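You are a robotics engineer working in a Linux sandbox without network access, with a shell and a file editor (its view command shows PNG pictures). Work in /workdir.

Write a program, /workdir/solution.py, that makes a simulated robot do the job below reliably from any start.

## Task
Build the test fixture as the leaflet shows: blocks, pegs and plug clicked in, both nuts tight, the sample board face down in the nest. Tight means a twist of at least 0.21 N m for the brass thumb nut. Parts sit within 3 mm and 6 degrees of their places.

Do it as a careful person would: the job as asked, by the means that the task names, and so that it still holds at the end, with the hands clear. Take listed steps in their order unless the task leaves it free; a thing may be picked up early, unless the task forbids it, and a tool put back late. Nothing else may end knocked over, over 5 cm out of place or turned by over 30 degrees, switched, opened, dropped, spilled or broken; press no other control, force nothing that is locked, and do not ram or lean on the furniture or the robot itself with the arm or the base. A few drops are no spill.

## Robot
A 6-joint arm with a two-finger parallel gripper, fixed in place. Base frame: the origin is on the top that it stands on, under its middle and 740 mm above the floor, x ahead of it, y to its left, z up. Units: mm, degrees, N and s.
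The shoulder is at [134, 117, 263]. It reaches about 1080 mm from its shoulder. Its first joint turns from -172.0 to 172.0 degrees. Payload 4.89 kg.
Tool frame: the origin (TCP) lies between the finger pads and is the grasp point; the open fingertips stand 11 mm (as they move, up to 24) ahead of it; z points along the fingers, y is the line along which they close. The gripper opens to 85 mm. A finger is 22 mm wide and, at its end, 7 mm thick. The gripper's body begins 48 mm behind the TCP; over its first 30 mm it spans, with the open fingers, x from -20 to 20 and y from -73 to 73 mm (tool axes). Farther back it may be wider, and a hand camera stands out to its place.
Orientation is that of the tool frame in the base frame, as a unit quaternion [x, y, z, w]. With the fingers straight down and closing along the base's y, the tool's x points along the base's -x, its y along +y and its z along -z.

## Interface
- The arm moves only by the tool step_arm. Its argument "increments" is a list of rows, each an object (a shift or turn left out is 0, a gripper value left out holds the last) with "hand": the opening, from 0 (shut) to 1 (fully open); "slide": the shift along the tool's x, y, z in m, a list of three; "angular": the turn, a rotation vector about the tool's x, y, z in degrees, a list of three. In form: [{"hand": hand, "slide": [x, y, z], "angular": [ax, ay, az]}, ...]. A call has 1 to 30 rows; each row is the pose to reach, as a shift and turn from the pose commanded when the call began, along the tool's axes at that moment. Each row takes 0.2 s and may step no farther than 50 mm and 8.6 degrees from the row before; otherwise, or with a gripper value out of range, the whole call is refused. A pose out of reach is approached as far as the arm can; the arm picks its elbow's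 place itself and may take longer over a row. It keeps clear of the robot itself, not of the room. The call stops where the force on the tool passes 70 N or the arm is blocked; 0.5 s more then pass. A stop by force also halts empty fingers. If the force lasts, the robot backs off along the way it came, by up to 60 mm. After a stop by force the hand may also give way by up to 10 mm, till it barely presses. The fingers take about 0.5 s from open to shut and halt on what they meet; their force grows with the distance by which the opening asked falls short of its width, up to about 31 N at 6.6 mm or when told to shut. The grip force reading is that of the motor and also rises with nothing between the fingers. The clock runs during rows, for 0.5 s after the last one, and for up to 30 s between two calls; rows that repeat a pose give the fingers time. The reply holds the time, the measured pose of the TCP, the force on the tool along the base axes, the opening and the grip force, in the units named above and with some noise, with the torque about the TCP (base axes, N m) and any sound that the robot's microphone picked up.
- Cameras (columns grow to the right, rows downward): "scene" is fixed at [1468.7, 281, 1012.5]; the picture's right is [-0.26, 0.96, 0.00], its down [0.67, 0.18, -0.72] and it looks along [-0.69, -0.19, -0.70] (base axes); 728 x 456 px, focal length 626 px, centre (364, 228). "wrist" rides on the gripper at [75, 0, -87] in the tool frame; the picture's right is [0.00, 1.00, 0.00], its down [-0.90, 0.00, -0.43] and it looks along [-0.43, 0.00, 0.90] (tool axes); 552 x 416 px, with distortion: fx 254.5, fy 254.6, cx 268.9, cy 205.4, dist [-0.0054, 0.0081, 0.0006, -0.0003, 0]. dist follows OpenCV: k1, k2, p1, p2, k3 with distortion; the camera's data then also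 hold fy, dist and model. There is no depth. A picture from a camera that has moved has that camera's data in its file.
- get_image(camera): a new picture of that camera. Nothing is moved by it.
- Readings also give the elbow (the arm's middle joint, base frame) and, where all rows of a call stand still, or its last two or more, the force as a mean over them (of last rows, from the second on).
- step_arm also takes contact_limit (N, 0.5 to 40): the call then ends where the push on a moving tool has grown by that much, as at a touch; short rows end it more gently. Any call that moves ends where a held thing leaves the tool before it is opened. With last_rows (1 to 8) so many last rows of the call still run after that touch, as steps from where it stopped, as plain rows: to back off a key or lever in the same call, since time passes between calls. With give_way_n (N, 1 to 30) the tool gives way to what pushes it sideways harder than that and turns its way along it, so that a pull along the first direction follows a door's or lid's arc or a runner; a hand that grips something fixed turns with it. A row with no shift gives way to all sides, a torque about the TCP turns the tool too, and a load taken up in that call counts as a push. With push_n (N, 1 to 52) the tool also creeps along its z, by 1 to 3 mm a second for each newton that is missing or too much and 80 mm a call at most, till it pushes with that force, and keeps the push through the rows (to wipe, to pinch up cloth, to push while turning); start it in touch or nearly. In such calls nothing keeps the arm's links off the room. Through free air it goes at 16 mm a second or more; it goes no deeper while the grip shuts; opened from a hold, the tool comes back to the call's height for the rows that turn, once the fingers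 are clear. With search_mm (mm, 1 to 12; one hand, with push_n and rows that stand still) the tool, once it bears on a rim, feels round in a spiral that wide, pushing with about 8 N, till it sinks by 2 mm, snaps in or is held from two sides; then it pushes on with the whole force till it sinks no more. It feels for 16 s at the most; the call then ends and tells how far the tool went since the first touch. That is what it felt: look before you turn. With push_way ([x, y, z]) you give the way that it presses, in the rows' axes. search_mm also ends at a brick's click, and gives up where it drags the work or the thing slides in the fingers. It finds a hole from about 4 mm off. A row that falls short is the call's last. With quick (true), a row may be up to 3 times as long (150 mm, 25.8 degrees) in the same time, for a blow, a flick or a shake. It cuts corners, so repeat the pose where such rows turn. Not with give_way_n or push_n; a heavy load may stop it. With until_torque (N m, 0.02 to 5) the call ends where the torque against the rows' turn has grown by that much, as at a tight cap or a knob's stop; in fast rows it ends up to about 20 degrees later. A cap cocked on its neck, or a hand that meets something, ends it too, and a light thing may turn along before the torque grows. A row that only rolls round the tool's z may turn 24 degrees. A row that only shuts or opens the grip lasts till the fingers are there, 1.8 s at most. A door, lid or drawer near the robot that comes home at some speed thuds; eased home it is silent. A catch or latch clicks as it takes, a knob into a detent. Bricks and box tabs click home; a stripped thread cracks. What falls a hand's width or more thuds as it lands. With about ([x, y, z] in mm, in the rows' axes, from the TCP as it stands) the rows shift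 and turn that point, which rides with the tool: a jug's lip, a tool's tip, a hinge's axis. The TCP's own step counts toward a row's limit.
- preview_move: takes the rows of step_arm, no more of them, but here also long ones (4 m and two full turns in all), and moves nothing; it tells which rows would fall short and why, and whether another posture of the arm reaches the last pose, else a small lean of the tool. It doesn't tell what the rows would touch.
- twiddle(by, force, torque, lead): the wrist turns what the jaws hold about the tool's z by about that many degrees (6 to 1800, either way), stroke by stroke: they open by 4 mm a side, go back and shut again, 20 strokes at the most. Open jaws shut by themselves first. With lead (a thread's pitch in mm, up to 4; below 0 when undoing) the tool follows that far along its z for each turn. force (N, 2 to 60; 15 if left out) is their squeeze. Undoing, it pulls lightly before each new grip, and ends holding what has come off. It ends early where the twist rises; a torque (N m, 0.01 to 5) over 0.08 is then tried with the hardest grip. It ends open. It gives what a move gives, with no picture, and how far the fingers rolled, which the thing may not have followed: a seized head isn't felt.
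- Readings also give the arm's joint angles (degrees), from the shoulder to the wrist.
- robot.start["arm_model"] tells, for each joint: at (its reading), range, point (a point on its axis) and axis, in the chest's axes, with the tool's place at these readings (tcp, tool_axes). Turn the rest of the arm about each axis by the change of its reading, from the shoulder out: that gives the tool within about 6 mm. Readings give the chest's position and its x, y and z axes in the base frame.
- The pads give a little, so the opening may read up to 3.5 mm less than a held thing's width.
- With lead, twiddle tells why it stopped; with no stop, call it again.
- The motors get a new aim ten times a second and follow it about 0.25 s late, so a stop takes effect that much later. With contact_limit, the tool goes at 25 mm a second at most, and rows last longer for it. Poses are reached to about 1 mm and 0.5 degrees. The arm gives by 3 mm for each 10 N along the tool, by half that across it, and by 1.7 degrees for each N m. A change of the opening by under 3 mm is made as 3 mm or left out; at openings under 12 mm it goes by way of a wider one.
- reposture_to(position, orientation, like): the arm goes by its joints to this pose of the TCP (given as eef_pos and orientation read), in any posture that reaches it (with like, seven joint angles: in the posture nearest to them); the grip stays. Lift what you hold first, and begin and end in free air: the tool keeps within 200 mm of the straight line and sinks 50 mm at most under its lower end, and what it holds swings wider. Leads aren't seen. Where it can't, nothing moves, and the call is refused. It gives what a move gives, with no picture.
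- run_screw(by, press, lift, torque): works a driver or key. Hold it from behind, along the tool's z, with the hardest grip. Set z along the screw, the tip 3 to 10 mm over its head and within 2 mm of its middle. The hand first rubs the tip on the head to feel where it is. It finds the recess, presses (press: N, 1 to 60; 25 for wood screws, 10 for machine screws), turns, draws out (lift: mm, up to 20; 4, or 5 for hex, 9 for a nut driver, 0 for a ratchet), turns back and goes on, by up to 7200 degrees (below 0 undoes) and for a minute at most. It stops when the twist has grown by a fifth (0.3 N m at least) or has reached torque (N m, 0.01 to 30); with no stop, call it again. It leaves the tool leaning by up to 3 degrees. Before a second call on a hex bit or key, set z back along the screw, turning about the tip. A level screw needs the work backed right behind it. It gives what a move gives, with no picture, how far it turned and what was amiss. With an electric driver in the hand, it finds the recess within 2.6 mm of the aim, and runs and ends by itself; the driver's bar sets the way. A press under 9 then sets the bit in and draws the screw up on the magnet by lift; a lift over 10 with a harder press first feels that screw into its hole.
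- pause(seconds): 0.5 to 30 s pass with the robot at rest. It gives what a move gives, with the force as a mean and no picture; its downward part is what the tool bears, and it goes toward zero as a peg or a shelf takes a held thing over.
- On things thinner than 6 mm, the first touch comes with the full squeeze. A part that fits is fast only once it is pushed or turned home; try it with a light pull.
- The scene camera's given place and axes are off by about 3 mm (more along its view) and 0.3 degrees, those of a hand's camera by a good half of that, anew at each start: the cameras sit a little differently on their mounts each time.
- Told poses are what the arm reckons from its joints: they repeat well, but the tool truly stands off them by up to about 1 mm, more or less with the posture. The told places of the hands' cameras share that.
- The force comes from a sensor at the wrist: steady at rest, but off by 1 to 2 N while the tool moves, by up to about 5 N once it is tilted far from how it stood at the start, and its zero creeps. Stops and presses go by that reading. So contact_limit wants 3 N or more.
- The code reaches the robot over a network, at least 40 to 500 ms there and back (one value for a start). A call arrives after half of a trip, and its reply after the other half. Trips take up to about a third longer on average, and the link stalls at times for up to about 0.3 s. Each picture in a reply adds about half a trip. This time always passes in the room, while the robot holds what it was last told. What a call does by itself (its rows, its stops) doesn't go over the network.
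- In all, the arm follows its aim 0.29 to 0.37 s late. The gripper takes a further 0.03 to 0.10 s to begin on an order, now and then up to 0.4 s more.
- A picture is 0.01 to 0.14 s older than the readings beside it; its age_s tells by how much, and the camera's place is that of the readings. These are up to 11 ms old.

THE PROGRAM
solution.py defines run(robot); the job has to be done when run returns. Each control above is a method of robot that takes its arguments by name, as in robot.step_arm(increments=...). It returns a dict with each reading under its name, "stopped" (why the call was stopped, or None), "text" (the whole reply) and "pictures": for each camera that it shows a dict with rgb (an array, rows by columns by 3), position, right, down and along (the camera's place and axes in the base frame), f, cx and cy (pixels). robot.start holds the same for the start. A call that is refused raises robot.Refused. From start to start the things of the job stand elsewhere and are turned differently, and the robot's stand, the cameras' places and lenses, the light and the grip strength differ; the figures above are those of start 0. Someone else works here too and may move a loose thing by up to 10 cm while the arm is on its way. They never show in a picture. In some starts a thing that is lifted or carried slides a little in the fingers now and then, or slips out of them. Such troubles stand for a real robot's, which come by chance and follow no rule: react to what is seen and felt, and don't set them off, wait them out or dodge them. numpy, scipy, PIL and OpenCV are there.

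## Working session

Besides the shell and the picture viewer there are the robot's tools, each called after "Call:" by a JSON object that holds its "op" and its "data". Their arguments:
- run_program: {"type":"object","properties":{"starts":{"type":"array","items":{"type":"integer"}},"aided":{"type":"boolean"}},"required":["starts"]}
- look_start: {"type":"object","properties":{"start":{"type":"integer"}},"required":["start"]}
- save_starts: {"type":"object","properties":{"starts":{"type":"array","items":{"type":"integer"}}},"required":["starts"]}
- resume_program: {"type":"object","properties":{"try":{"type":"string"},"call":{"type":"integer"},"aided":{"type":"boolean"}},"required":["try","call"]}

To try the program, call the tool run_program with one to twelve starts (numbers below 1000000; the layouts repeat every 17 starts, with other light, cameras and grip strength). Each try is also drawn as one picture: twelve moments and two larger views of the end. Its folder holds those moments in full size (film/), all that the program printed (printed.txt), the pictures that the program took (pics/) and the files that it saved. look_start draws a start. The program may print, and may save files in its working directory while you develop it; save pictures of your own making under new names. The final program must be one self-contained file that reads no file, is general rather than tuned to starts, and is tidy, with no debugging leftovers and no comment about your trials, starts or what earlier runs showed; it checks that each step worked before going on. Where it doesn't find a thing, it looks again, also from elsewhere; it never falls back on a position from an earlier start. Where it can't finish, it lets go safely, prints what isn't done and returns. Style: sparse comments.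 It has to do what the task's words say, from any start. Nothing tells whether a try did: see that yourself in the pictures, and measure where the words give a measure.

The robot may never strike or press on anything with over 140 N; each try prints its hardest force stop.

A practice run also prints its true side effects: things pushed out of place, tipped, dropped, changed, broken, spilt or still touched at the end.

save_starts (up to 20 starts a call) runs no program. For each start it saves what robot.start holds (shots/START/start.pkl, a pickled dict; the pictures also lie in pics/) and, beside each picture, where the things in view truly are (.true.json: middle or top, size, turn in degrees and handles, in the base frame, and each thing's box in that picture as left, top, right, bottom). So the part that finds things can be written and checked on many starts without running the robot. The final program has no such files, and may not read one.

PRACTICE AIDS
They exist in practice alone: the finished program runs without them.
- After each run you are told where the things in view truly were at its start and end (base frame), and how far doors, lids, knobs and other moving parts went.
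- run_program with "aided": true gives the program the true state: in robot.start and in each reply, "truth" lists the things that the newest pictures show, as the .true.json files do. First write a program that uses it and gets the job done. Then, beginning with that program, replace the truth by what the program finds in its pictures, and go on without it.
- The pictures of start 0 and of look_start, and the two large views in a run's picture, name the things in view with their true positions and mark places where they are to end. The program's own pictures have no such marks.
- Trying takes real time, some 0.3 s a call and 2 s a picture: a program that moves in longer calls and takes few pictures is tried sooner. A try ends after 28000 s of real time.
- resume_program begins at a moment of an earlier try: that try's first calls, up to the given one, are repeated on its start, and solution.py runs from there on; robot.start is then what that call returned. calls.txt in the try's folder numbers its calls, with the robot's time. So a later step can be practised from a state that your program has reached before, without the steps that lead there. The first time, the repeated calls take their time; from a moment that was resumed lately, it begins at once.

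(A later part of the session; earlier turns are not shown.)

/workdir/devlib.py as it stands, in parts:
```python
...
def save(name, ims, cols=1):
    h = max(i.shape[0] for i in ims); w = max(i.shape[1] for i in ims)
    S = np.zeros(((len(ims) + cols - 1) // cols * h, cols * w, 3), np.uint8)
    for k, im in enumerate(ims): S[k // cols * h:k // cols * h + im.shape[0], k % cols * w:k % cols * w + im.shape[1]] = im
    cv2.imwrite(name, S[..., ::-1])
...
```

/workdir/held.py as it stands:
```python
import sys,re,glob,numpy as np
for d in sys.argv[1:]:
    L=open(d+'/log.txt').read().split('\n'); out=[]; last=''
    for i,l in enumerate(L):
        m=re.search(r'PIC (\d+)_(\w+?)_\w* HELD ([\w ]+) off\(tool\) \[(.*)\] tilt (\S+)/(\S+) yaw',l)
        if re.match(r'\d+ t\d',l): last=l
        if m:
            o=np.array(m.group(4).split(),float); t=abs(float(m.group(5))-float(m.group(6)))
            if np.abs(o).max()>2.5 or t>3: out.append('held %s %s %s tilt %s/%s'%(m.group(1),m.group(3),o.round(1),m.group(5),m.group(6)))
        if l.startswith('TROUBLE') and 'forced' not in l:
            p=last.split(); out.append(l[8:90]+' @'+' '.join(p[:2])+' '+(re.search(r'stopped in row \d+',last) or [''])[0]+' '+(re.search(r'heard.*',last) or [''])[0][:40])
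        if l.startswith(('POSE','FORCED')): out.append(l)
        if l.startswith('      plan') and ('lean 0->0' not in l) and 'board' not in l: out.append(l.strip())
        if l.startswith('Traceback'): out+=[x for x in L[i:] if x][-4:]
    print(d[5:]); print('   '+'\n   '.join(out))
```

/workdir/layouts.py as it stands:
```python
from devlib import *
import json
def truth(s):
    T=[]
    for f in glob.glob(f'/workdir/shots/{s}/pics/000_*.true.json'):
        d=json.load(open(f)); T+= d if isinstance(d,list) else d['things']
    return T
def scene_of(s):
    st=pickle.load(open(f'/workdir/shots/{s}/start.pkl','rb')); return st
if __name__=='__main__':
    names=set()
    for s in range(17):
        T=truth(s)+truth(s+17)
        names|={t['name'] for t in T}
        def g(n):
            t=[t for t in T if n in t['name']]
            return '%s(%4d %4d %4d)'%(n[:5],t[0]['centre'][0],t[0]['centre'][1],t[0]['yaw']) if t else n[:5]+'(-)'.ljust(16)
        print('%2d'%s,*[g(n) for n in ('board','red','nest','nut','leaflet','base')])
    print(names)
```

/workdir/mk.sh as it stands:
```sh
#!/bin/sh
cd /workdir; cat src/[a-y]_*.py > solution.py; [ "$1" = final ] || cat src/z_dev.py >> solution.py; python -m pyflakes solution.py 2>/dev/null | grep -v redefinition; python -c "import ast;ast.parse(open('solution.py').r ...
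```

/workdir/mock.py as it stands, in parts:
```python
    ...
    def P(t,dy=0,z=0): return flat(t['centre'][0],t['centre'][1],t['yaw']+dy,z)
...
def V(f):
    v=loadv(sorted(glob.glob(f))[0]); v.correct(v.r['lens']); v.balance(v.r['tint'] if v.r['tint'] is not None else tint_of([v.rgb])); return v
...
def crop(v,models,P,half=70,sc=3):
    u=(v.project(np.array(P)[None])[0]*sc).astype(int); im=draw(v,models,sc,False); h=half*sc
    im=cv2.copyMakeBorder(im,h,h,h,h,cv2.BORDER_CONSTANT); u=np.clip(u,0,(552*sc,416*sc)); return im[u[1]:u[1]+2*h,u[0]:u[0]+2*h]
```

View /workdir/start0/pics/000_scene.png

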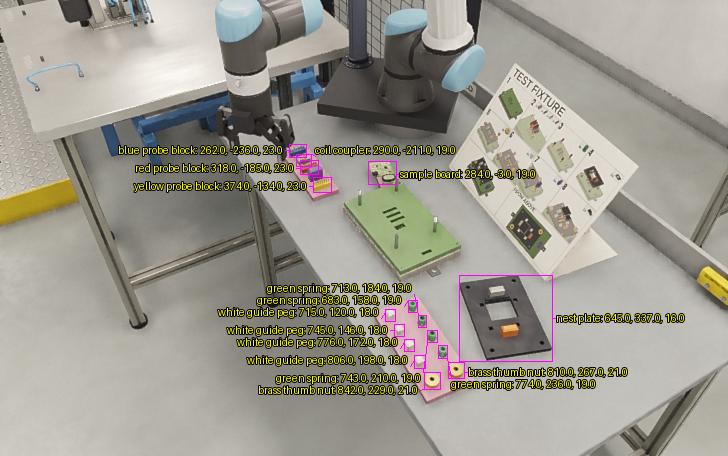

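```bash
cd /workdir && ./mk.sh && tail -3 solution.py && cat t15.py t17.py t18.py
```

```text
        _run(_Spy(robot))
    except Exception:
        print(traceback.format_exc().split('\n')[-2]); log(traceback.format_exc())
from mock import *
from drops import TRUE
import collections, multiprocessing as mp
def one(f):
    fs=sorted(glob.glob(os.path.dirname(f)+'/*.pkl')); k=fs.index(f)
    nxt=pickle.load(open(fs[k+1],'rb')) if k+1<len(fs) else None
    if not nxt or not nxt['held']: return
    name=nxt['held']; kind=kind_of(name); v=V(f); at=v.r['at']
    if name not in v.r['in_tray']: return
    tray=v.r['in_tray'][name]; old=at[tray]
    pose,q=fit_flat([v],OUTLINES[tray],old,reaches=(8,4,2,2)); P=pose@shift(*POCKETS[tray][name])
    v.blot_out({n:p for n,p in at.items() if n!=name})
    Q,s,qq=climb([v],kind,P[None],np.array((2,2,0,0,0,0))); Q=Q[0]
    T=[t for t in v.truth if TRUE[kind] in t['name']]
    if not T: return
    m=apply(P,middle_of(kind)); t=min(T,key=lambda t:norm(t['centre']-m)); R=old[:3,:3].T
    e=lambda X:(R@(apply(X,middle_of(kind))-t['centre']))[:2]
    return kind,f[5:20],e(at[name]),e(P),e(Q),qq[0],q
if __name__=='__main__':
    R=[r for r in mp.Pool(2).map(one,sorted(glob.glob('runs/02[235]_*/*_fetch_*.pkl'))) if r]; D=collections.defaultdict(list)
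    for r in R: D[r[0]].append(r)
    for k,L in D.items():
        print(k,len(L),*['%s mean %s max %.1f |'%(n,np.mean([r[i] for r in L],0).round(1),max(norm(r[i]) for r in L)) for i,n in((2,'old'),(3,'tray'),(4,'part'))],'q min %.2f trayq min %.2f'%(min(r[5] for r in L),min(r[6] for r in L)))
from mock import *
from drops import TRUE
import collections, multiprocessing as mp
def wire(kind,P):
    m=[]
    for x,y,z0,z1,lx,ly,r in SHAPES[kind]:
        for z in (z0,z1): m.append(ring(lx,z,0,x,y) if r else oblong(lx,ly,z,0,x,y,spacing=4))
    return posed(P,np.vstack(m))
def one(f):
    v=V(f); r=v.r; name=r['held']
    if not name: return
    kind=kind_of(name); P=r['tool']@r['in_hand']; T=[t for t in v.truth if TRUE[kind] in t['name']]
    if not T: return
    m=apply(P,middle_of(kind)); t=min(T,key=lambda t:norm(t['centre']-m)); R=r['tool'][:3,:3]
    if kind in('plate','board'):
        model=OUTLINES[kind] if (kind=='plate' or apply(inv(P),v.pose[:3,3])[2]>0) else OUTLINES['back']
        pad=r['tool']@shift(z=10)
        mv=lambda x:pad@shift(x[0],0,x[1])@turn('y',x[2])@inv(pad)@P
        x,q=fit([v],lambda x:posed(mv(x),model),3,reaches=(8,5,3,2),stiffness=.3); Q=mv(x); g=0
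    else:
        s0=agreement([v],kind,P[None])[0][0]
        Q,s,q=climb([v],kind,P[None],np.array((1.5,0,2,0,3,0)),axes=R); Q=Q[0]; q=q[0]; g=s[0]/max(s0,1)
    e=lambda X:(R.T@(t['centre']-apply(X,middle_of(kind)))).round(1); tl=lambda X:np.degrees(np.arccos(np.clip(X[2,2],-1,1)))
    return kind,'%s %-8s nominal %s t%+.0f  fitted %s t%+.1f q%.2f gain %.2f'%(f[5:20],name,e(P),t['tilt']-tl(P),e(Q),t['tilt']-tl(Q),q,g),crop(v,[wire(kind,Q)],m,40 if kind!='plate' else 80,2 if kind!='plate' else 1).copy(),norm(e(P)),norm(e(Q)),abs(t['tilt']-tl(P)),abs(t['tilt']-tl(Q))
if __name__=='__main__':
    R=[r for r in mp.Pool(2).map(one,sorted(glob.glob('runs/02[235]_*/*_check_*.pkl'))) if r]; R.sort(key=lambda r:r[0]); D=collections.defaultdict(list)
    for r in R: D[r[0]].append(r)
    for k,L in D.items():
        print(k,len(L),'nominal',np.percentile([r[3] for r in L],[50,100]).round(1),np.percentile([r[5] for r in L],[50,100]).round(1),'fitted',np.percentile([r[4] for r in L],[50,100]).round(1),np.percentile([r[6] for r in L],[50,100]).round(1))
        if k in('plate','board'): print('\n'.join(r[1] for r in L if max(r[3:])>1.9 or k=='plate'))
    save('v/a.png',[r[2] for k,L in D.items() for r in L[:5 if k!='board' else 15]],10)
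from mock import *
ims=[]
for f in sorted(glob.glob('runs/02[234]_*/*leaflet*.pkl'))[:9]:
    v=V(f); L=v.r['at']['leaflet']; P,q=fit_flat([v],OUTLINES['leaflet'],L,reaches=(8,4,2)); print(f,between(L,P).round(1),'%.2f'%q,[t['centre'] for t in v.truth if 'leaflet' in t['name']],apply(L,(0,150,-3)).round())
    ims.append(draw(v,[posed(L,OUTLINES['leaflet'])],1,False))
save('v/a.png',ims,3)
```

Call:
{"op": "run_program", "data": {"starts": [2,4,6,7,8,9], "aided": true}}

```text
start 2: the program ran to its end; ended at 1767 s after 640 calls; force stops 0; side effects: none; picture: runs/027_start2/film.png
truly, at the start (base frame, mm): nest plate middle [622.0, 418.0, 16.0], turned 53.0 degrees; green spring middle [710.0, 179.0, 19.0], turned 63.0 degrees; green spring middle [728.0, 215.0, 19.0], turned 63.0 degrees; green spring middle [746.0, 251.0, 19.0], turned 63.0 degrees; green spring middle [764.0, 286.0, 19.0], turned 63.0 degrees; sample board middle [205.0, -106.0, 19.0], turned -22.0 degrees; red probe block middle [302.0, -199.0, 23.0], turned 64.0 degrees; yellow probe block middle [335.0, -131.0, 23.0], turned 64.0 degrees; blue probe block middle [269.0, -268.0, 23.0], turned 64.0 degrees; coil coupler middle [286.0, -234.0, 19.0], turned 64.0 degrees; brass thumb nut middle [830.0, 306.0, 21.0], turned 63.0 degrees; brass thumb nut middle [785.0, 328.0, 21.0], turned 63.0 degrees; white guide peg middle [754.0, 157.0, 18.0], turned 63.0 degrees; white guide peg middle [772.0, 192.0, 18.0], turned 63.0 degrees; white guide peg middle [790.0, 228.0, 18.0], turned 63.0 degrees; white guide peg middle [808.0, 264.0, 18.0], turned 63.0 degrees
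truly, at the end (base frame, mm): nest plate middle [452.0, 70.0, 72.0], turned 45.0 degrees; green spring middle [544.0, 92.0, 45.0], turned 45.0 degrees; green spring middle [474.0, 163.0, 45.0], turned 45.0 degrees; sample board middle [453.0, 71.0, 71.0], turned 135.0 degrees; yellow probe block middle [444.0, 62.0, 43.0], turned 45.0 degrees; brass thumb nut middle [431.0, -21.0, 73.0], turned 21.0 degrees; brass thumb nut middle [474.0, 163.0, 73.0], turned 20.0 degrees; white guide peg middle [406.0, 74.0, 71.0], turned -45.0 degrees; white guide peg middle [456.0, 24.0, 71.0], turned -135.0 degrees; white guide peg middle [460.0, 105.0, 71.0], turned 135.0 degrees; white guide peg middle [499.0, 66.0, 71.0], turned 135.0 degrees; coding plug middle [540.0, 158.0, 47.0], turned 45.0 degrees; leaflet middle [296.0, 321.0, 133.0], turned 61.0 degrees
Stopped: the board could not be fitted.
Not fitted: board

start 4: the program ran to its end; ended at 2033 s after 676 calls; force stops 0; side effects: none; picture: runs/027_start4/film.png
truly, at the start (base frame, mm): nest plate middle [668.0, 387.0, 16.0], turned 20.0 degrees; green spring middle [734.0, 172.0, 19.0], turned 46.0 degrees; green spring middle [761.0, 201.0, 19.0], turned 46.0 degrees; green spring middle [789.0, 230.0, 19.0], turned 46.0 degrees; green spring middle [817.0, 259.0, 19.0], turned 46.0 degrees; sample board middle [253.0, -132.0, 19.0], turned -77.0 degrees; red probe block middle [353.0, -232.0, 23.0], turned 34.0 degrees; yellow probe block middle [416.0, -190.0, 23.0], turned 34.0 degrees; blue probe block middle [290.0, -275.0, 23.0], turned 34.0 degrees; coil coupler middle [322.0, -254.0, 19.0], turned 34.0 degrees; brass thumb nut middle [885.0, 258.0, 21.0], turned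 46.0 degrees; brass thumb nut middle [849.0, 292.0, 21.0], turned 46.0 degrees; white guide peg middle [770.0, 137.0, 18.0], turned 46.0 degrees; white guide peg middle [798.0, 166.0, 18.0], turned 46.0 degrees; white guide peg middle [825.0, 195.0, 18.0], turned 46.0 degrees; white guide peg middle [853.0, 224.0, 18.0], turned 46.0 degrees
truly, at the end (base frame, mm): nest plate middle [452.0, 71.0, 72.0], turned 45.0 degrees; green spring middle [432.0, -22.0, 45.0], turned 45.0 degrees; green spring middle [361.0, 49.0, 45.0], turned 45.0 degrees; green spring middle [545.0, 92.0, 45.0], turned 45.0 degrees; green spring middle [474.0, 162.0, 45.0], turned 45.0 degrees; sample board middle [453.0, 71.0, 71.0], turned 135.0 degrees; yellow probe block middle [444.0, 62.0, 43.0], turned 45.0 degrees; brass thumb nut middle [431.0, -21.0, 73.0], turned 21.0 degrees; brass thumb nut middle [474.0, 163.0, 73.0], turned 19.0 degrees; white guide peg middle [406.0, 75.0, 71.0], turned -45.0 degrees; white guide peg middle [456.0, 24.0, 71.0], turned -45.0 degrees; white guide peg middle [460.0, 105.0, 71.0], turned 45.0 degrees; white guide peg middle [499.0, 67.0, 71.0], turned 135.0 degrees; coding plug middle [540.0, 158.0, 47.0], turned 45.0 degrees; leaflet middle [298.0, 312.0, 133.0], turned 53.0 degrees
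Stopped: the board could not be fitted.
Not fitted: board

start 6: the program ran to its end; ended at 1545 s after 577 calls; force stops 1, the hardest at 70 N; side effects: none; picture: runs/027_start6/film.png
truly, at the start (base frame, mm): nest plate middle [681.0, 356.0, 16.0], turned 49.0 degrees; green spring middle [717.0, 222.0, 19.0], turned 46.0 degrees; green spring middle [745.0, 251.0, 19.0], turned 46.0 degrees; green spring middle [772.0, 280.0, 19.0], turned 46.0 degrees; green spring middle [800.0, 309.0, 19.0], turned 46.0 degrees; sample board middle [293.0, -42.0, 19.0], turned -57.0 degrees; red probe block middle [401.0, -138.0, 23.0], turned 34.0 degrees; yellow probe block middle [464.0, -96.0, 23.0], turned 34.0 degrees; blue probe block middle [339.0, -181.0, 23.0], turned 34.0 degrees; coil coupler middle [370.0, -159.0, 19.0], turned 34.0 degrees; brass thumb nut middle [868.0, 308.0, 21.0], turned 46.0 degrees; brass thumb nut middle [832.0, 343.0, 21.0], turned 46.0 degrees; white guide peg middle [753.0, 187.0, 18.0], turned 46.0 degrees; white guide peg middle [781.0, 216.0, 18.0], turned 46.0 degrees; white guide peg middle [808.0, 245.0, 18.0], turned 46.0 degrees; white guide peg middle [836.0, 274.0, 18.0], turned 46.0 degrees
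truly, at the end (base frame, mm): nest plate middle [452.0, 70.0, 72.0], turned 45.0 degrees; green spring middle [360.0, 49.0, 45.0], turned 45.0 degrees; green spring middle [474.0, 162.0, 45.0], turned 45.0 degrees; sample board middle [452.0, 70.0, 71.0], turned 135.0 degrees; brass thumb nut middle [431.0, -21.0, 73.0], turned 21.0 degrees; brass thumb nut middle [474.0, 163.0, 73.0], turned 18.0 degrees; white guide peg middle [406.0, 74.0, 71.0], turned -45.0 degrees; white guide peg middle [456.0, 24.0, 72.0], turned -135.0 degrees; white guide peg middle [460.0, 105.0, 71.0], turned 45.0 degrees; white guide peg middle [499.0, 66.0, 72.0], turned -45.0 degrees; coding plug middle [540.0, 158.0, 47.0], turned 45.0 degrees; leaflet middle [318.0, 285.0, 133.0], turned 44.0 degrees
Stopped: the board could not be fitted.
Not fitted: board

start 7: the program ran to its end; ended at 1113 s after 465 calls; force stops 0; side effects: none; picture: runs/027_start7/film.png
truly, at the start (base frame, mm): nest plate middle [605.0, 309.0, 16.0], turned 24.0 degrees; green spring middle [701.0, 197.0, 19.0], turned 43.0 degrees; green spring middle [730.0, 224.0, 19.0], turned 43.0 degrees; green spring middle [759.0, 252.0, 19.0], turned 43.0 degrees; green spring middle [789.0, 279.0, 19.0], turned 43.0 degrees; sample board middle [288.0, -7.0, 19.0], turned -54.0 degrees; red probe block middle [370.0, -177.0, 23.0], turned 46.0 degrees; yellow probe block middle [424.0, -123.0, 23.0], turned 46.0 degrees; blue probe block middle [317.0, -231.0, 23.0], turned 46.0 degrees; coil coupler middle [344.0, -204.0, 19.0], turned 46.0 degrees; brass thumb nut middle [857.0, 275.0, 21.0], turned 43.0 degrees; brass thumb nut middle [823.0, 311.0, 21.0], turned 43.0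 degrees; white guide peg middle [735.0, 161.0, 18.0], turned 43.0 degrees; white guide peg middle [764.0, 188.0, 18.0], turned 43.0 degrees; white guide peg middle [794.0, 215.0, 18.0], turned 43.0 degrees; white guide peg middle [823.0, 243.0, 18.0], turned 43.0 degrees
truly, at the end (base frame, mm): nest plate middle [452.0, 70.0, 72.0], turned 45.0 degrees; green spring middle [361.0, 49.0, 45.0], turned -53.0 degrees; green spring middle [545.0, 92.0, 45.0], turned 45.0 degrees; green spring middle [474.0, 163.0, 45.0], turned 45.0 degrees; sample board middle [453.0, 70.0, 71.0], turned 135.0 degrees; yellow probe block middle [444.0, 62.0, 43.0], turned 45.0 degrees; brass thumb nut middle [431.0, -21.0, 73.0], turned 20.0 degrees; brass thumb nut middle [474.0, 163.0, 73.0], turned 13.0 degrees; white guide peg middle [406.0, 74.0, 71.0], turned 45.0 degrees; white guide peg middle [456.0, 24.0, 71.0], turned -135.0 degrees; white guide peg middle [460.0, 104.0, 71.0], turned 135.0 degrees; white guide peg middle [499.0, 66.0, 71.0], turned 135.0 degrees; coding plug middle [540.0, 158.0, 47.0], turned 45.0 degrees; leaflet middle [319.0, 300.0, 133.0], turned 44.0 degrees
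The fixture is built.

start 8: the program ran to its end; ended at 854 s after 399 calls; force stops 0; side effects: none; picture: runs/027_start8/film.png
truly, at the start (base frame, mm): nest plate middle [259.0, -206.0, 16.0], turned 99.0 degrees; green spring middle [425.0, -308.0, 19.0], turned 94.0 degrees; green spring middle [423.0, -268.0, 19.0], turned 94.0 degrees; green spring middle [420.0, -229.0, 19.0], turned 94.0 degrees; green spring middle [417.0, -189.0, 19.0], turned 94.0 degrees; sample board middle [157.0, -648.0, 19.0], turned -7.0 degrees; red probe block middle [367.0, -779.0, 23.0], turned 90.0 degrees; yellow probe block middle [367.0, -703.0, 23.0], turned 90.0 degrees; blue probe block middle [367.0, -855.0, 23.0], turned 90.0 degrees; coil coupler middle [367.0, -817.0, 19.0], turned 90.0 degrees; brass thumb nut middle [463.0, -138.0, 21.0], turned 94.0 degrees; brass thumb nut middle [414.0, -142.0, 21.0], turned 94.0 degrees; white guide peg middle [475.0, -305.0, 18.0], turned 94.0 degrees; white guide peg middle [473.0, -265.0, 18.0], turned 94.0 degrees; white guide peg middle [470.0, -225.0, 18.0], turned 94.0 degrees; white guide peg middle [467.0, -185.0, 18.0], turned 94.0 degrees
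truly, at the end (base frame, mm): nest plate middle [320.0, -480.0, 72.0], turned 90.0 degrees; green spring middle [370.0, -560.0, 45.0], turned 90.0 degrees; green spring middle [370.0, -399.0, 45.0], turned 90.0 degrees; sample board middle [321.0, -480.0, 71.0], turned -180.0 degrees; brass thumb nut middle [370.0, -560.0, 73.0], turned 63.0 degrees; brass thumb nut middle [270.0, -400.0, 73.0], turned 60.0 degrees; white guide peg middle [285.0, -510.0, 71.0], turned 90.0 degrees; white guide peg middle [356.0, -510.0, 71.0], turned -90.0 degrees; white guide peg middle [302.0, -450.0, 71.0], turned 180.0 degrees; white guide peg middle [356.0, -450.0, 71.0], turned 0.0 degrees; coding plug middle [320.0, -356.0, 47.0], turned 90.0 degrees; sample rest middle [157.0, -648.0, 7.0], turned 83.0 degrees; leaflet middle [4.0, -494.0, 133.0], turned 88.0 degrees; spring holder middle [444.0, -222.0, 7.0], turned 94.0 degrees; probe block holder middle [367.0, -779.0, 7.0], turned 90.0 degrees
The fixture is built.

start 9: the program ran to its end; ended at 884 s after 389 calls; force stops 0; side effects: none; picture: runs/027_start9/film.png
truly, at the start (base frame, mm): nest plate middle [622.0, 386.0, 16.0], turned 30.0 degrees; green spring middle [673.0, 225.0, 19.0], turned 40.0 degrees; green spring middle [703.0, 251.0, 19.0], turned 40.0 degrees; green spring middle [734.0, 276.0, 19.0], turned 40.0 degrees; green spring middle [765.0, 302.0, 19.0], turned 40.0 degrees; sample board middle [274.0, -43.0, 19.0], turned -21.0 degrees; red probe block middle [300.0, -223.0, 23.0], turned 66.0 degrees; yellow probe block middle [331.0, -154.0, 23.0], turned 66.0 degrees; blue probe block middle [269.0, -293.0, 23.0], turned 66.0 degrees; coil coupler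 middle [285.0, -258.0, 19.0], turned 66.0 degrees; brass thumb nut middle [833.0, 293.0, 21.0], turned 40.0 degrees; brass thumb nut middle [801.0, 332.0, 21.0], turned 40.0 degrees; white guide peg middle [705.0, 187.0, 18.0], turned 40.0 degrees; white guide peg middle [735.0, 212.0, 18.0], turned 40.0 degrees; white guide peg middle [766.0, 238.0, 18.0], turned 40.0 degrees; white guide peg middle [797.0, 263.0, 18.0], turned 40.0 degrees
truly, at the end (base frame, mm): nest plate middle [453.0, 70.0, 72.0], turned 45.0 degrees; green spring middle [431.0, -21.0, 45.0], turned 45.0 degrees; green spring middle [361.0, 49.0, 45.0], turned -62.0 degrees; green spring middle [545.0, 91.0, 45.0], turned 45.0 degrees; green spring middle [474.0, 162.0, 45.0], turned 45.0 degrees; sample board middle [453.0, 70.0, 71.0], turned 135.0 degrees; brass thumb nut middle [431.0, -21.0, 73.0], turned 18.0 degrees; brass thumb nut middle [474.0, 163.0, 73.0], turned -41.0 degrees; white guide peg middle [406.0, 74.0, 71.0], turned 135.0 degrees; white guide peg middle [457.0, 24.0, 71.0], turned -135.0 degrees; white guide peg middle [461.0, 104.0, 71.0], turned 135.0 degrees; white guide peg middle [499.0, 66.0, 71.0], turned -45.0 degrees; coding plug middle [540.0, 158.0, 47.0], turned 45.0 degrees; leaflet middle [322.0, 285.0, 133.0], turned 39.0 degrees
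The fixture is built.
```

```bash
cd /workdir && python held.py runs/027_* | cut -c1-170
```

```text
027_start2
   held 015 yellow [-0.8 -0.   4.1] tilt 0/0
   held 040 peg 1 [-0.7  0.5  2.6] tilt 0/0
   Lost ('the board does not sit in its place',) lower<lay_in_nest @429 t1000  
   POSE board 3 q0.59 [512.  59.  16.] tilt 174 err [ 58.6 -10.6 -54.8] true tilt 180 8s
   Trouble ('no place to look from',) look<look_round<locate @443 t1048  
   Trouble ('no place to look from',) look<look_round<locate @443 t1048  
   Trouble ('no place to look from',) look<look_round<locate @443 t1048  
   Trouble ('no place to look from',) look<look_round<locate @443 t1048  
   Trouble ('no place to look from',) look<look_round<locate @443 t1048  
   Trouble ('no place to look from',) look<look_round<locate @443 t1048  
   Trouble ('no place to look from',) look<look_round<locate @443 t1048  
   Trouble ('no place to look from',) look<look_round<locate @445 t1061  
   Trouble ('no place to look from',) look<look_round<locate @445 t1061  
   Trouble ('no place to look from',) look<look_round<locate @445 t1061  
   POSE board 3 q0.87 [464. 135.  90.] tilt 165 err [11.  65.4 18.7] true tilt 180 7s
   Trouble ('no place to look from',) look<look_round<locate @453 t1095  
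   Trouble ('no place to look from',) look<look_round<locate @453 t1095  
   Trouble ('no place to look from',) look<look_round<locate @453 t1095  
   Trouble ('no place to look from',) look<look_round<locate @453 t1095  
   Trouble ('no place to look from',) look<look_round<locate @453 t1095  
   Trouble ('no place to look from',) look<look_round<locate @453 t1095  
   Trouble ('no place to look from',) look<look_round<locate @453 t1095  
   Trouble ('no place to look from',) look<look_round<locate @453 t1095  
   Trouble ('no place to look from',) look<look_round<locate @455 t1099  
   Trouble ('no place to look from',) look<look_round<locate @455 t1099  
   Trouble ('no place to look from',) look<look_round<locate @455 t1099  
   Trouble ('no place to look from',) look<look_round<locate @455 t1099  
   Trouble ('no place to look from',) look<look_round<locate @455 t1099  
   POSE board 2 q1.00 [452.  25.  93.] tilt 166 err [ -1.3 -45.1  21.5] true tilt 180 5s
   Lost ('the board was not gripped',) take<fetch<regrasp @465 t1120  
   Trouble ('no place to look from',) look<look_round<locate @471 t1139  
   Trouble ('no place to look from',) look<look_round<locate @471 t1139  
   Trouble ('no place to look from',) look<look_round<locate @471 t1139  
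   Trouble ('no place to look from',) look<look_round<locate @471 t1139  
   Trouble ('no place to look from',) look<look_round<locate @471 t1139  
   Trouble ('no place to look from',) look<look_round<locate @471 t1139  
   Trouble ('no place to look from',) look<look_round<locate @471 t1139  
   POSE board 3 q0.98 [495.  65.  71.] tilt 175 err [42.1 -5.   0.1] true tilt 180 10s
   Trouble ('something is in the way',) settle<take<fetch<lay_in_nest @482 t1174 stopped in row 4 
   Trouble ('no place to look from',) look<look_round<locate @489 t1199  
   Trouble ('no place to look from',) look<look_round<locate @489 t1199  
   Trouble ('no place to look from',) look<look_round<locate @489 t1199  
   Trouble ('no place to look from',) look<look_round<locate @489 t1199  
   Trouble ('no place to look from',) look<look_round<locate @489 t1199  
   Trouble ('no place to look from',) look<look_round<locate @489 t1199  
   Trouble ('no place to look from',) look<look_round<locate @492 t1210  
   Trouble ('no place to look from',) look<look_round<locate @492 t1210  
   Trouble ('no place to look from',) look<look_round<locate @492 t1210  
   POSE board 3 q0.92 [455. 138.  78.] tilt 160 err [ 2.  67.1  7.4] true tilt 180 6s
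   Trouble ('no place to look from',) look<look_round<locate @500 t1244  
   POSE board 3 q0.82 [431. 104.  39.] tilt 175 err [-22.3  33.  -31.9] true tilt 180 8s
   Trouble ('no place to look from',) look<look_round<locate @508 t1280  
   POSE board 3 q0.89 [431. 104.  39.] tilt 175 err [-22.5  33.5 -31.9] true tilt 180 9s
   Cramped ('no room to take the board',) plan<fetch<lay_in_nest @513 t1296  
   Cramped ('no room to take the board',) plan<fetch<regrasp @513 t1296  
   Cramped ('no room to take the board',) regrasp @513 t1296  
   Trouble ('no place to look from',) look<look_round<locate @516 t1316  
   POSE board 3 q0.84 [457.  32.  71.] tilt 175 err [  4.4 -38.5   0.1] true tilt 180 13s
   Lost ('the board is not where it was',) fetch<lay_in_nest @530 t1368  
   Trouble ('no place to look from',) look<look_round<locate @537 t1393  
   Trouble ('no place to look from',) look<look_round<locate @537 t1393  
   Trouble ('no place to look from',) look<look_round<locate @537 t1393  
   Trouble ('no place to look from',) look<look_round<locate @537 t1393  
   Trouble ('no place to look from',) look<look_round<locate @537 t1393  
   Trouble ('no place to look from',) look<look_round<locate @537 t1393  
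   Trouble ('no place to look from',) look<look_round<locate @540 t1404  
   Trouble ('no place to look from',) look<look_round<locate @540 t1404  
   Trouble ('no place to look from',) look<look_round<locate @540 t1404  
   POSE board 3 q0.86 [404.  91.  86.] tilt 175 err [-49.4  20.   14.9] true tilt 180 9s
   Trouble ('no place to look from',) look<look_round<locate @545 t1420  
   Trouble ('no place to look from',) look<look_round<locate @545 t1420  
   Trouble ('no place to look from',) look<look_round<locate @547 t1432  
   Trouble ('no place to look from',) look<look_round<locate @547 t1432  
   POSE board 3 q0.82 [380.  61.  52.] tilt 170 err [-72.8 -10.3 -19.4] true tilt 180 7s
   POSE board 3 q0.94 [447.  88.  71.] tilt 175 err [-5.6 16.5  0.1] true tilt 180 7s
   Trouble ('no place to look from',) look<look_round<locate @560 t1486  
   Trouble ('no place to look from',) look<look_round<locate @560 t1486  
   Trouble ('no place to look from',) look<look_round<locate @562 t1496  
   Trouble ('no place to look from',) look<look_round<locate @562 t1496  
   Trouble ('no place to look from',) look<look_round<locate @564 t1500  
   Trouble ('no place to look from',) look<look_round<locate @564 t1500  
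   Trouble ('no place to look from',) look<look_round<locate @564 t1500  
   Trouble ('no place to look from',) look<look_round<locate @564 t1500  
   Trouble ('no place to look from',) look<look_round<locate @564 t1500  
   POSE board 3 q0.13 [203. 150.   1.] tilt 155 err [-249.6   78.6  -69.6] true tilt 180 6s
   Trouble ('no place to look from',) look<look_round<locate @567 t1509  
   Trouble ('no place to look from',) look<look_round<locate @567 t1509  
   Trouble ('no place to look from',) look<look_round<locate @567 t1509  
   Trouble ('no place to look from',) look<look_round<locate @567 t1509  
   Trouble ('no place to look from',) look<look_round<locate @567 t1509  
   Trouble ('no place to look from',) look<look_round<locate @570 t1524  
   Trouble ('no place to look from',) look<look_round<locate @570 t1524  
   Trouble ('no place to look from',) look<look_round<locate @570 t1524  
   Trouble ('no place to look from',) look<look_round<locate @570 t1524  
   Trouble ('no place to look from',) look<look_round<locate @570 t1524  
   Trouble ('no place to look from',) look<look_round<locate @570 t1524  
   Trouble ('no place to look from',) look<look_round<locate @573 t1532  
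   POSE board 3 q-1.00 [225.  80.  -2.] tilt 83 err [-228.5    8.7  -73.2] true tilt 180 7s
   Trouble ('no place to look from',) look<look_round<locate @580 t1559  
   POSE board 3 q0.82 [505. 113.  71.] tilt 175 err [51.8 41.9  0.1] true tilt 180 8s
   Trouble ('the board cannot be found',) locate @582 t1564  
   Trouble ('no place to look from',) look<look_round<locate @592 t1606  
   Trouble ('no place to look from',) look<look_round<locate @595 t1618  
   Trouble ('no place to look from',) look<look_round<locate @595 t1618  
   POSE board 3 q0.85 [382.  48.  54.] tilt 164 err [-70.6 -22.5 -17.5] true tilt 180 8s
   Cramped ('no room to take the board',) plan<fetch<regrasp @597 t1622  
   Cramped ('no room to take the board',) regrasp @597 t1622  
   Cramped ('no room to take the board',) plan<fetch<regrasp @597 t1622  
   Cramped ('no room to take the board',) regrasp @597 t1622  
   Trouble ('no place to look from',) look<look_round<locate @600 t1643  
   Trouble ('no place to look from',) look<look_round<locate @603 t1654  
   POSE board 3 q0.72 [409. 155.   3.] tilt 153 err [-44.3  83.7 -68.2] true tilt 180 7s
   Trouble ('no place to look from',) look<look_round<locate @615 t1699  
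   POSE board 3 q0.77 [405. 144.  -1.] tilt 167 err [-48.3  73.1 -72.4] true tilt 180 6s
   Trouble ('no place to look from',) look<look_round<locate @620 t1714  
   Trouble ('no place to look from',) look<look_round<locate @620 t1714  
   Trouble ('no place to look from',) look<look_round<locate @620 t1714  
   Trouble ('no place to look from',) look<look_round<locate @620 t1714  
   Trouble ('no place to look from',) look<look_round<locate @620 t1714  
   Trouble ('no place to look from',) look<look_round<locate @620 t1714  
   Trouble ('no place to look from',) look<look_round<locate @620 t1714  
   Trouble ('no place to look from',) look<look_round<locate @622 t1725  
   Trouble ('no place to look from',) look<look_round<locate @622 t1725  
   Trouble ('no place to look from',) look<look_round<locate @624 t1729  
   Trouble ('no place to look from',) look<look_round<locate @624 t1729  
   Trouble ('no place to look from',) look<look_round<locate @624 t1729  
   Trouble ('no place to look from',) look<look_round<locate @624 t1729  
   Trouble ('no place to look from',) look<look_round<locate @624 t1729  
   POSE board 2 q0.97 [402.  28.  89.] tilt 168 err [-51.3 -42.7  17.9] true tilt 180 4s
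   Lost ('the board is not where it was',) fetch<regrasp @626 t1739  
   Trouble ('the board could not be fitted',)  @626 t1739  
027_start4
   Lost ('it left the fingers',) fetch<thread_on @175 t431 stopped in row 9 
   POSE plate 3 q0.81 [667. 385.  16.] tilt 0 err [ 1.5 -1.2  0. ] true tilt 0 10s
   Lost ('it left the fingers',) fetch<thread_on @188 t472 stopped in row 9 
   POSE plate 3 q0.82 [667. 386.  16.] tilt 0 err [-0.1  0.2  0. ] true tilt 0 9s
   held 041 plate [-0.1 -1.1  7.4] tilt 2/0
   plan peg 1 140 w14 cost 10.4 lean 8->8 goal tilt 0  4.6s
   Trouble ('the peg 2 did not click in',) click_in @375 t972  
   POSE peg 3 q0.87 [543.   6.  18.] tilt 55 err [ 62.7 107.9   6.1] true tilt 0 3s
   Cramped ('no room to take the peg 2',) plan<fetch<regrasp @394 t1030  
   Cramped ('no room to take the peg 2',) plan<fetch<regrasp @394 t1030  
   Cramped ('no room to take the peg 2',) plan<fetch<regrasp @394 t1030  
   Cramped ('no room to take the peg 2',) regrasp @394 t1030  
   Cramped ('no room to take the peg 2',) plan<fetch<regrasp @394 t1030  
   Cramped ('no room to take the peg 2',) plan<fetch<regrasp @394 t1030  
   Cramped ('no room to take the peg 2',) plan<fetch<regrasp @394 t1030  
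   Cramped ('no room to take the peg 2',) regrasp @394 t1030  
   POSE peg 3 q0.89 [ 481. -102.   12.] tilt 0 err [0.6 0.3 0. ] true tilt 0 3s
   Lost ('it left the fingers',) travel<carry<click_in @417 t1114 stopped in row 10 
   POSE peg 3 q0.65 [536.   9.   9.] tilt 45 err [61.1 57.3 -3. ] true tilt 0 3s
   Cramped ('no room to take the peg 2',) plan<fetch<regrasp @430 t1160  
   Cramped ('no room to take the peg 2',) plan<fetch<regrasp @430 t1160  
   Cramped ('no room to take the peg 2',) plan<fetch<regrasp @430 t1160  
   Cramped ('no room to take the peg 2',) regrasp @430 t1160  
   Cramped ('no room to take the peg 2',) plan<fetch<regrasp @430 t1160  
   Cramped ('no room to take the peg 2',) plan<fetch<regrasp @430 t1160  
   Cramped ('no room to take the peg 2',) plan<fetch<regrasp @430 t1160  
   Cramped ('no room to take the peg 2',) regrasp @430 t1160  
   POSE peg 3 q0.64 [536.  10.   9.] tilt 39 err [60.5 58.4 -2.8] true tilt 0 3s
   plan peg 2 311 w14 cost 1.0 lean 8->40 goal tilt 0  3.4s
   Lost ('the peg 2 was not gripped',) take<fetch<regrasp @444 t1215  
   POSE peg 3 q0.23 [445. -29.  85.] tilt 143 err [-30.2  18.9  73.3] true tilt 0 8s
   POSE peg 3 q0.85 [476. -48.  12.] tilt 0 err [1.2 0.3 0. ] true tilt 0 3s
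   plan peg 2 140 w14 cost 16.0 lean 16->16 goal tilt 0  1.1s
   Lost ('the board does not sit in its place',) lower<lay_in_nest @536 t1459  
   Trouble ('no place to look from',) look<look_round<locate @543 t1484  
   Trouble ('no place to look from',) look<look_round<locate @543 t1484  
   Trouble ('no place to look from',) look<look_round<locate @543 t1484  
   Trouble ('no place to look from',) look<look_round<locate @543 t1484  
   Trouble ('no place to look from',) look<look_round<locate @543 t1484  
   Trouble ('no place to look from',) look<look_round<locate @543 t1484  
   Trouble ('no place to look from',) look<look_round<locate @548 t1503  
   POSE board 3 q0.84 [470. 137.  90.] tilt 165 err [16.6 65.7 19. ] true tilt 180 7s
   Trouble ('no place to look from',) look<look_round<locate @553 t1525  
   Trouble ('no place to look from',) look<look_round<locate @553 t1525  
   Trouble ('no place to look from',) look<look_round<locate @553 t1525  
   Trouble ('no place to look from',) look<look_round<locate @553 t1525  
   Trouble ('no place to look from',) look<look_round<locate @553 t1525  
   Trouble ('no place to look from',) look<look_round<locate @553 t1525  
   Trouble ('no place to look from',) look<look_round<locate @553 t1525  
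   Trouble ('no place to look from',) look<look_round<locate @553 t1525  
   Trouble ('no place to look from',) look<look_round<locate @553 t1525  
   Trouble ('no place to look from',) look<look_round<locate @556 t1539  
   Trouble ('no place to look from',) look<look_round<locate @556 t1539  
   Trouble ('no place to look from',) look<look_round<locate @556 t1539  
   Trouble ('no place to look from',) look<look_round<locate @556 t1539  
   POSE board 2 q0.92 [448. 117.  71.] tilt 175 err [-5.5 46.3  0.1] true tilt 180 5s
   Trouble ('no place to look from',) look<look_round<locate @559 t1557  
   Trouble ('no place to look from',) look<look_round<locate @559 t1557  
   Trouble ('no place to look from',) look<look_round<locate @559 t1557  
   Trouble ('no place to look from',) look<look_round<locate @559 t1557  
   Trouble ('no place to look from',) look<look_round<locate @559 t1557  
   Trouble ('no place to look from',) look<look_round<locate @559 t1557  
   Trouble ('no place to look from',) look<look_round<locate @559 t1557  
   Trouble ('no place to look from',) look<look_round<locate @559 t1557  
   Trouble ('no place to look from',) look<look_round<locate @561 t1562  
   Trouble ('no place to look from',) look<look_round<locate @561 t1562  
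   Trouble ('no place to look from',) look<look_round<locate @561 t1562  
   Trouble ('no place to look from',) look<look_round<locate @561 t1562  
   Trouble ('no place to look from',) look<look_round<locate @561 t1562  
   POSE board 2 q0.93 [468.  30.  51.] tilt 167 err [ 14.6 -41.3 -19.6] true tilt 180 5s
   Cramped ('no room to take the board',) plan<fetch<regrasp @561 t1562  
   Cramped ('no room to take the board',) regrasp @561 t1562  
   Cramped ('no room to take the board',) plan<fetch<regrasp @561 t1562  
   Cramped ('no room to take the board',) regrasp @561 t1562  
   Trouble ('no place to look from',) look<look_round<locate @570 t1597  
   POSE board 3 q0.88 [448. 112.  70.] tilt 167 err [-5.  41.1 -0.8] true tilt 180 7s
   Trouble ('no place to look from',) look<look_round<locate @578 t1631  
   Trouble ('no place to look from',) look<look_round<locate @581 t1642  
   Trouble ('no place to look from',) look<look_round<locate @581 t1642  
   POSE board 3 q0.80 [381.  62.  54.] tilt 170 err [-71.9  -8.9 -17.2] true tilt 180 7s
   POSE board 3 q0.91 [458.  34.  71.] tilt 175 err [  5.1 -37.3   0.1] true tilt 180 7s
   Lost ('the board is not where it was',) fetch<lay_in_nest @585 t1667  
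   Trouble ('no place to look from',) look<look_round<locate @595 t1704  
   Trouble ('no place to look from',) look<look_round<locate @598 t1716  
   Trouble ('no place to look from',) look<look_round<locate @598 t1716  
   POSE board 3 q0.83 [380.  49.  51.] tilt 162 err [-72.6 -22.3 -20. ] true tilt 180 7s
   POSE board 3 q0.84 [433. 108.  42.] tilt 173 err [-19.7  37.3 -29.2] true tilt 180 7s
   Trouble ('no place to look from',) look<look_round<locate @607 t1754  
   Trouble ('no place to look from',) look<look_round<locate @607 t1754  
   Trouble ('no place to look from',) look<look_round<locate @607 t1754  
   Trouble ('no place to look from',) look<look_round<locate @607 t1754  
   Trouble ('no place to look from',) look<look_round<locate @607 t1754  
   Trouble ('no place to look from',) look<look_round<locate @607 t1754  
   Trouble ('no place to look from',) look<look_round<locate @610 t1773  
   Trouble ('no place to look from',) look<look_round<locate @613 t1784  
   Trouble ('no place to look from',) look<look_round<locate @613 t1784  
   POSE board 3 q0.96 [455. 116.  71.] tilt 175 err [ 2.1 45.2  0.1] true tilt 180 7s
   Cramped ('no room to take the board',) plan<fetch<lay_in_nest @615 t1789  
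   Cramped ('no room to take the board',) plan<fetch<regrasp @615 t1789  
   Cramped ('no room to take the board',) regrasp @615 t1789  
   POSE board 3 q0.75 [426. 125.  39.] tilt 175 err [-27.4  54.2 -31.9] true tilt 180 8s
   POSE board 3 q0.81 [506.  53.  42.] tilt 170 err [ 52.6 -18.3 -28.6] true tilt 180 8s
   Trouble ('no place to look from',) look<look_round<locate @632 t1880  
   POSE board 3 q0.91 [426.  99.  39.] tilt 175 err [-27.1  27.6 -31.9] true tilt 180 7s
   Cramped ('no room to take the board',) plan<fetch<lay_in_nest @637 t1896  
   Cramped ('no room to take the board',) plan<fetch<regrasp @637 t1896  
   Cramped ('no room to take the board',) regrasp @637 t1896  
   Trouble ('no place to look from',) look<look_round<locate @640 t1914  
   Trouble ('no place to look from',) look<look_round<locate @648 t1940  
   Trouble ('no place to look from',) look<look_round<locate @651 t1952  
   Trouble ('no place to look from',) look<look_round<locate @651 t1952  
   POSE board 3 q0.79 [374. 109.  -8.] tilt 164 err [-78.6  38.3 -79. ] true tilt 180 7s
   POSE board 3 q0.95 [473.  29.  48.] tilt 150 err [ 19.7 -41.7 -23.2] true tilt 180 7s
   Cramped ('no room to take the board',) plan<fetch<regrasp @660 t1990  
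   Cramped ('no room to take the board',) regrasp @660 t1990  
   Trouble ('the board could not be fitted',)  @660 t1990  
027_start6
   Lost ('the board does not sit in its place',) lower<lay_in_nest @403 t901  
   POSE board 3 q0.64 [511.  54.  -6.] tilt 178 err [ 59.5 -16.3 -77.2] true tilt 180 6s
   POSE board 3 q0.57 [421. 131.  39.] tilt 175 err [-30.6  61.4 -31.9] true tilt 180 9s
   Trouble ('no place to look from',) look<look_round<locate @427 t996  
   Trouble ('no place to look from',) look<look_round<locate @430 t1006  
   POSE board 3 q0.78 [378.  35.  48.] tilt 172 err [-74.  -35.1 -22.9] true tilt 180 9s
   Trouble ('no place to look from',) look<look_round<locate @441 t1044  
   Trouble ('no place to look from',) look<look_round<locate @441 t1044  
   Trouble ('no place to look from',) look<look_round<locate @441 t1044  
   Trouble ('no place to look from',) look<look_round<locate @441 t1044  
   Trouble ('no place to look from',) look<look_round<locate @441 t1044  
   Trouble ('no place to look from',) look<look_round<locate @443 t1053  
   Trouble ('no place to look from',) look<look_round<locate @443 t1053  
   Trouble ('no place to look from',) look<look_round<locate @443 t1053  
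   Trouble ('no place to look from',) look<look_round<locate @443 t1053  
   Trouble ('no place to look from',) look<look_round<locate @443 t1053  
   Trouble ('no place to look from',) look<look_round<locate @443 t1053  
   Trouble ('no place to look from',) look<look_round<locate @446 t1060  
   POSE board 3 q0.56 [173. 124.  16.] tilt 141 err [-278.9   54.5  -54.9] true tilt 180 6s
   Trouble ('no place to look from',) look<look_round<locate @448 t1064  
   Trouble ('no place to look from',) look<look_round<locate @448 t1064  
   Trouble ('no place to look from',) look<look_round<locate @448 t1064  
   Trouble ('no place to look from',) look<look_round<locate @448 t1064  
   Trouble ('no place to look from',) look<look_round<locate @448 t1064  
   Trouble ('no place to look from',) look<look_round<locate @450 t1076  
   Trouble ('no place to look from',) look<look_round<locate @450 t1076  
   Trouble ('no place to look from',) look<look_round<locate @450 t1076  
   Trouble ('no place to look from',) look<look_round<locate @450 t1076  
   Trouble ('no place to look from',) look<look_round<locate @450 t1076  
   Trouble ('no place to look from',) look<look_round<locate @450 t1076  
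   Trouble ('no place to look from',) look<look_round<locate @453 t1084  
   POSE board 3 q0.46 [173. 109.  23.] tilt 173 err [-279.1   39.3  -47.6] true tilt 180 6s
   Trouble ('no place to look from',) look<look_round<locate @460 t1110  
   POSE board 3 q0.92 [477. 125.  48.] tilt 170 err [ 24.9  55.4 -22.9] true tilt 180 10s
   Trouble ('the board cannot be found',) locate @462 t1114  
   Trouble ('no place to look from',) look<look_round<locate @469 t1143  
   Trouble ('no place to look from',) look<look_round<locate @469 t1143  
   Trouble ('no place to look from',) look<look_round<locate @469 t1143  
   Trouble ('no place to look from',) look<look_round<locate @469 t1143  
   Trouble ('no place to look from',) look<look_round<locate @469 t1143  
   Trouble ('no place to look from',) look<look_round<locate @469 t1143  
   Trouble ('no place to look from',) look<look_round<locate @474 t1160  
   POSE board 3 q0.88 [469. 135.  93.] tilt 161 err [17.  65.3 21.6] true tilt 180 8s
   POSE board 3 q0.83 [432. 108.  43.] tilt 169 err [-20.1  38.2 -27.7] true tilt 180 9s
   Trouble ('no place to look from',) look<look_round<locate @486 t1214  
   Trouble ('no place to look from',) look<look_round<locate @486 t1214  
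   Trouble ('no place to look from',) look<look_round<locate @486 t1214  
   Trouble ('no place to look from',) look<look_round<locate @486 t1214  
   Trouble ('no place to look from',) look<look_round<locate @486 t1214  
   Trouble ('no place to look from',) look<look_round<locate @486 t1214  
   Trouble ('no place to look from',) look<look_round<locate @486 t1214  
   Trouble ('no place to look from',) look<look_round<locate @486 t1214  
   Trouble ('no place to look from',) look<look_round<locate @488 t1218  
   Trouble ('no place to look from',) look<look_round<locate @488 t1218  
   Trouble ('no place to look from',) look<look_round<locate @488 t1218  
   Trouble ('no place to look from',) look<look_round<locate @488 t1218  
   Trouble ('no place to look from',) look<look_round<locate @488 t1218  
   POSE board 2 q0.92 [464.  25.  48.] tilt 171 err [ 11.7 -44.6 -22.8] true tilt 180 5s
   Cramped ('no room to take the board',) plan<fetch<regrasp @488 t1218  
   Cramped ('no room to take the board',) regrasp @488 t1218  
   Cramped ('no room to take the board',) plan<fetch<regrasp @488 t1218  
   Cramped ('no room to take the board',) regrasp @488 t1218  
   Trouble ('no place to look from',) look<look_round<locate @497 t1252  
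   Trouble ('no place to look from',) look<look_round<locate @497 t1252  
   Trouble ('no place to look from',) look<look_round<locate @497 t1252  
   Trouble ('no place to look from',) look<look_round<locate @497 t1252  
   Trouble ('no place to look from',) look<look_round<locate @497 t1252  
   Trouble ('no place to look from',) look<look_round<locate @499 t1258  
   Trouble ('no place to look from',) look<look_round<locate @499 t1258  
   POSE board 3 q0.70 [399.  87.  71.] tilt 175 err [-52.8  16.8   0.1] true tilt 180 8s
   Trouble ('no place to look from',) look<look_round<locate @503 t1274  
   Trouble ('no place to look from',) look<look_round<locate @503 t1274  
   POSE board 3 q0.92 [404.  71.  66.] tilt 168 err [-48.1   0.7  -4.6] true tilt 180 9s
   POSE board 3 q0.91 [458.  35.  71.] tilt 175 err [  6.  -35.5   0.1] true tilt 180 9s
   Trouble ('the hand ran into something',) grasp<take<fetch<lay_in_nest @517 t1322 stopped in row 3 
   Trouble ('no place to look from',) look<look_round<locate @526 t1352  
   POSE board 3 q0.86 [447. 112.  69.] tilt 168 err [-4.9 42.1 -1.6] true tilt 180 8s
   Trouble ('no place to look from',) look<look_round<locate @531 t1366  
   Trouble ('no place to look from',) look<look_round<locate @531 t1366  
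   Trouble ('no place to look from',) look<look_round<locate @531 t1366  
   Trouble ('no place to look from',) look<look_round<locate @531 t1366  
   Trouble ('no place to look from',) look<look_round<locate @531 t1366  
   Trouble ('no place to look from',) look<look_round<locate @531 t1366  
   Trouble ('no place to look from',) look<look_round<locate @534 t1383  
   Trouble ('no place to look from',) look<look_round<locate @534 t1383  
   Trouble ('no place to look from',) look<look_round<locate @534 t1383  
   Trouble ('no place to look from',) look<look_round<locate @534 t1383  
   Trouble ('no place to look from',) look<look_round<locate @537 t1396  
   Trouble ('no place to look from',) look<look_round<locate @537 t1396  
   Trouble ('no place to look from',) look<look_round<locate @537 t1396  
   POSE board 3 q0.89 [460. 134.  90.] tilt 161 err [ 8.1 63.8 19.3] true tilt 180 7s
   POSE board 3 q0.87 [473.  26.  40.] tilt 163 err [ 21.5 -43.9 -30.7] true tilt 180 8s
   Cramped ('no room to take the board',) plan<fetch<regrasp @540 t1407  
   Cramped ('no room to take the board',) regrasp @540 t1407  
   Cramped ('no room to take the board',) plan<fetch<regrasp @540 t1407  
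   Cramped ('no room to take the board',) regrasp @540 t1407  
   Trouble ('no place to look from',) look<look_round<locate @549 t1450  
   POSE board 3 q0.81 [444. 112.  71.] tilt 169 err [-8.4 42.1  0.3] true tilt 180 8s
   Trouble ('no place to look from',) look<look_round<locate @557 t1482  
   POSE board 3 q0.71 [377. 123.   5.] tilt 175 err [-75.   52.6 -65.9] true tilt 180 9s
   POSE board 3 q0.93 [457.  34.  71.] tilt 175 err [  5.3 -36.4   0.1] true tilt 180 6s
   Cramped ('no room to take the board',) plan<fetch<lay_in_nest @564 t1517  
   Cramped ('no room to take the board',) plan<fetch<regrasp @564 t1517  
   Cramped ('no room to take the board',) regrasp @564 t1517  
   Trouble ('the board could not be fitted',)  @564 t1517  
027_start7
   Lost ('it left the fingers',) travel<carry<lower<thread_on @132 t314 stopped in row 7 heard: thud; stopped in row 7: the held 
   POSE spring 3 q0.97 [671. 161.  11.] tilt 0 err [ 0.3 -0.8  0. ] true tilt 0 2s
   Lost ('it left the fingers',) travel<carry<click_in @389 t908 stopped in row 9 heard: thud; stopped in row 9: the held 
   POSE plug 3 q0.91 [467. -79.  21.] tilt 0 None 12s
   Cramped ('no room to take the plug',) plan<fetch<click_in @402 t954  
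   plan plug 1344 w34 cost -5.0 lean 40->40 goal tilt 0  2.0s
   POSE plug 3 q0.93 [671.  90.  21.] tilt 0 None 10s
027_start8
   
027_start9
   held 009 board [-4.7  1.1  0.7] tilt 0/0
   held 017 blue [ 0.2 -1.   2.6] tilt 0/0
```

```bash
cd /workdir && sed -i "s/if l.startswith('TROUBLE') and 'forced' not in l:/if l.startswith('TROUBLE') and 'forced' not in l and 'no place to look' not in l and 'no room to take' not in l:/" held.py && for s in 2 4 6 7 8 9; do grep -A3 "PIC .*_lower_ " runs/027_start$s/log.txt | tail -4 | cut -c1-150; done; cat > t19.py <<'E'
from mock import *
ims=[]
for s in (2,4,6,7,8,9):
    f=sorted(glob.glob(f'runs/027_start{s}/*_lower_.pkl'))[-1]; v=V(f); P=v.r['at']['board']
    ims.append(crop(v,[],P[:3,3],100,2).copy())
save('v/a.png',ims,3)
E
python t19.py
```

```text
430 PIC 051_lower_ 
      fit fit_flat<confirm<lower<lay_in_nest [0.58 0.68 3.44] 0.38
TROUBLE Lost ('the board does not sit in its place',) lower<lay_in_nest
431 t1008 travel<look<look_round<locate 28  [457.4, 61.9, 170.7] F [0.3, 0.2, -0.2] tq [-0.08, 0.02, -0.03] o 0.0 g 17.9 
537 PIC 096_lower_ 
      fit fit_flat<confirm<lower<lay_in_nest [-5.71 -6.38  0.93] 0.49
TROUBLE Lost ('the board does not sit in its place',) lower<lay_in_nest
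538 t1468 travel<look<look_round<locate 28  [459.2, 65.6, 170.7] F [-0.7, 0.6, -0.3] tq [-0.05, -0.09, -0.01] o 0.0 g 21.9 
404 PIC 051_lower_ 
      fit fit_flat<confirm<lower<lay_in_nest [-0.65 -0.31 -0.65] 0.42
TROUBLE Lost ('the board does not sit in its place',) lower<lay_in_nest
405 t909 travel<look<look_round<locate 28  [457.4, 62.0, 170.0] F [0.0, -0.7, -0.8] tq [0.12, -0.01, -0.05] o 0.0 g 22.2 
453 PIC 070_lower_ 
      fit fit_flat<confirm<lower<lay_in_nest [-0.03 -1.06  2.16] 0.57
      agree confirm<lower<lay_in_nest board 0.96 of 6843
454 PIC 071_return_leaflet_ 
--
399 PIC 050_lower_ 
      fit fit_flat<confirm<lower<lay_in_nest [2.02 1.37 0.54] 0.62
      agree confirm<lower<lay_in_nest board 0.95 of 6827
376 PIC 051_lower_ 
      fit fit_flat<confirm<lower<lay_in_nest [ 0.76 -0.85  1.86] 0.64
      agree confirm<lower<lay_in_nest board 0.94 of 7135
377 PIC 052_return_leaflet_ 
```

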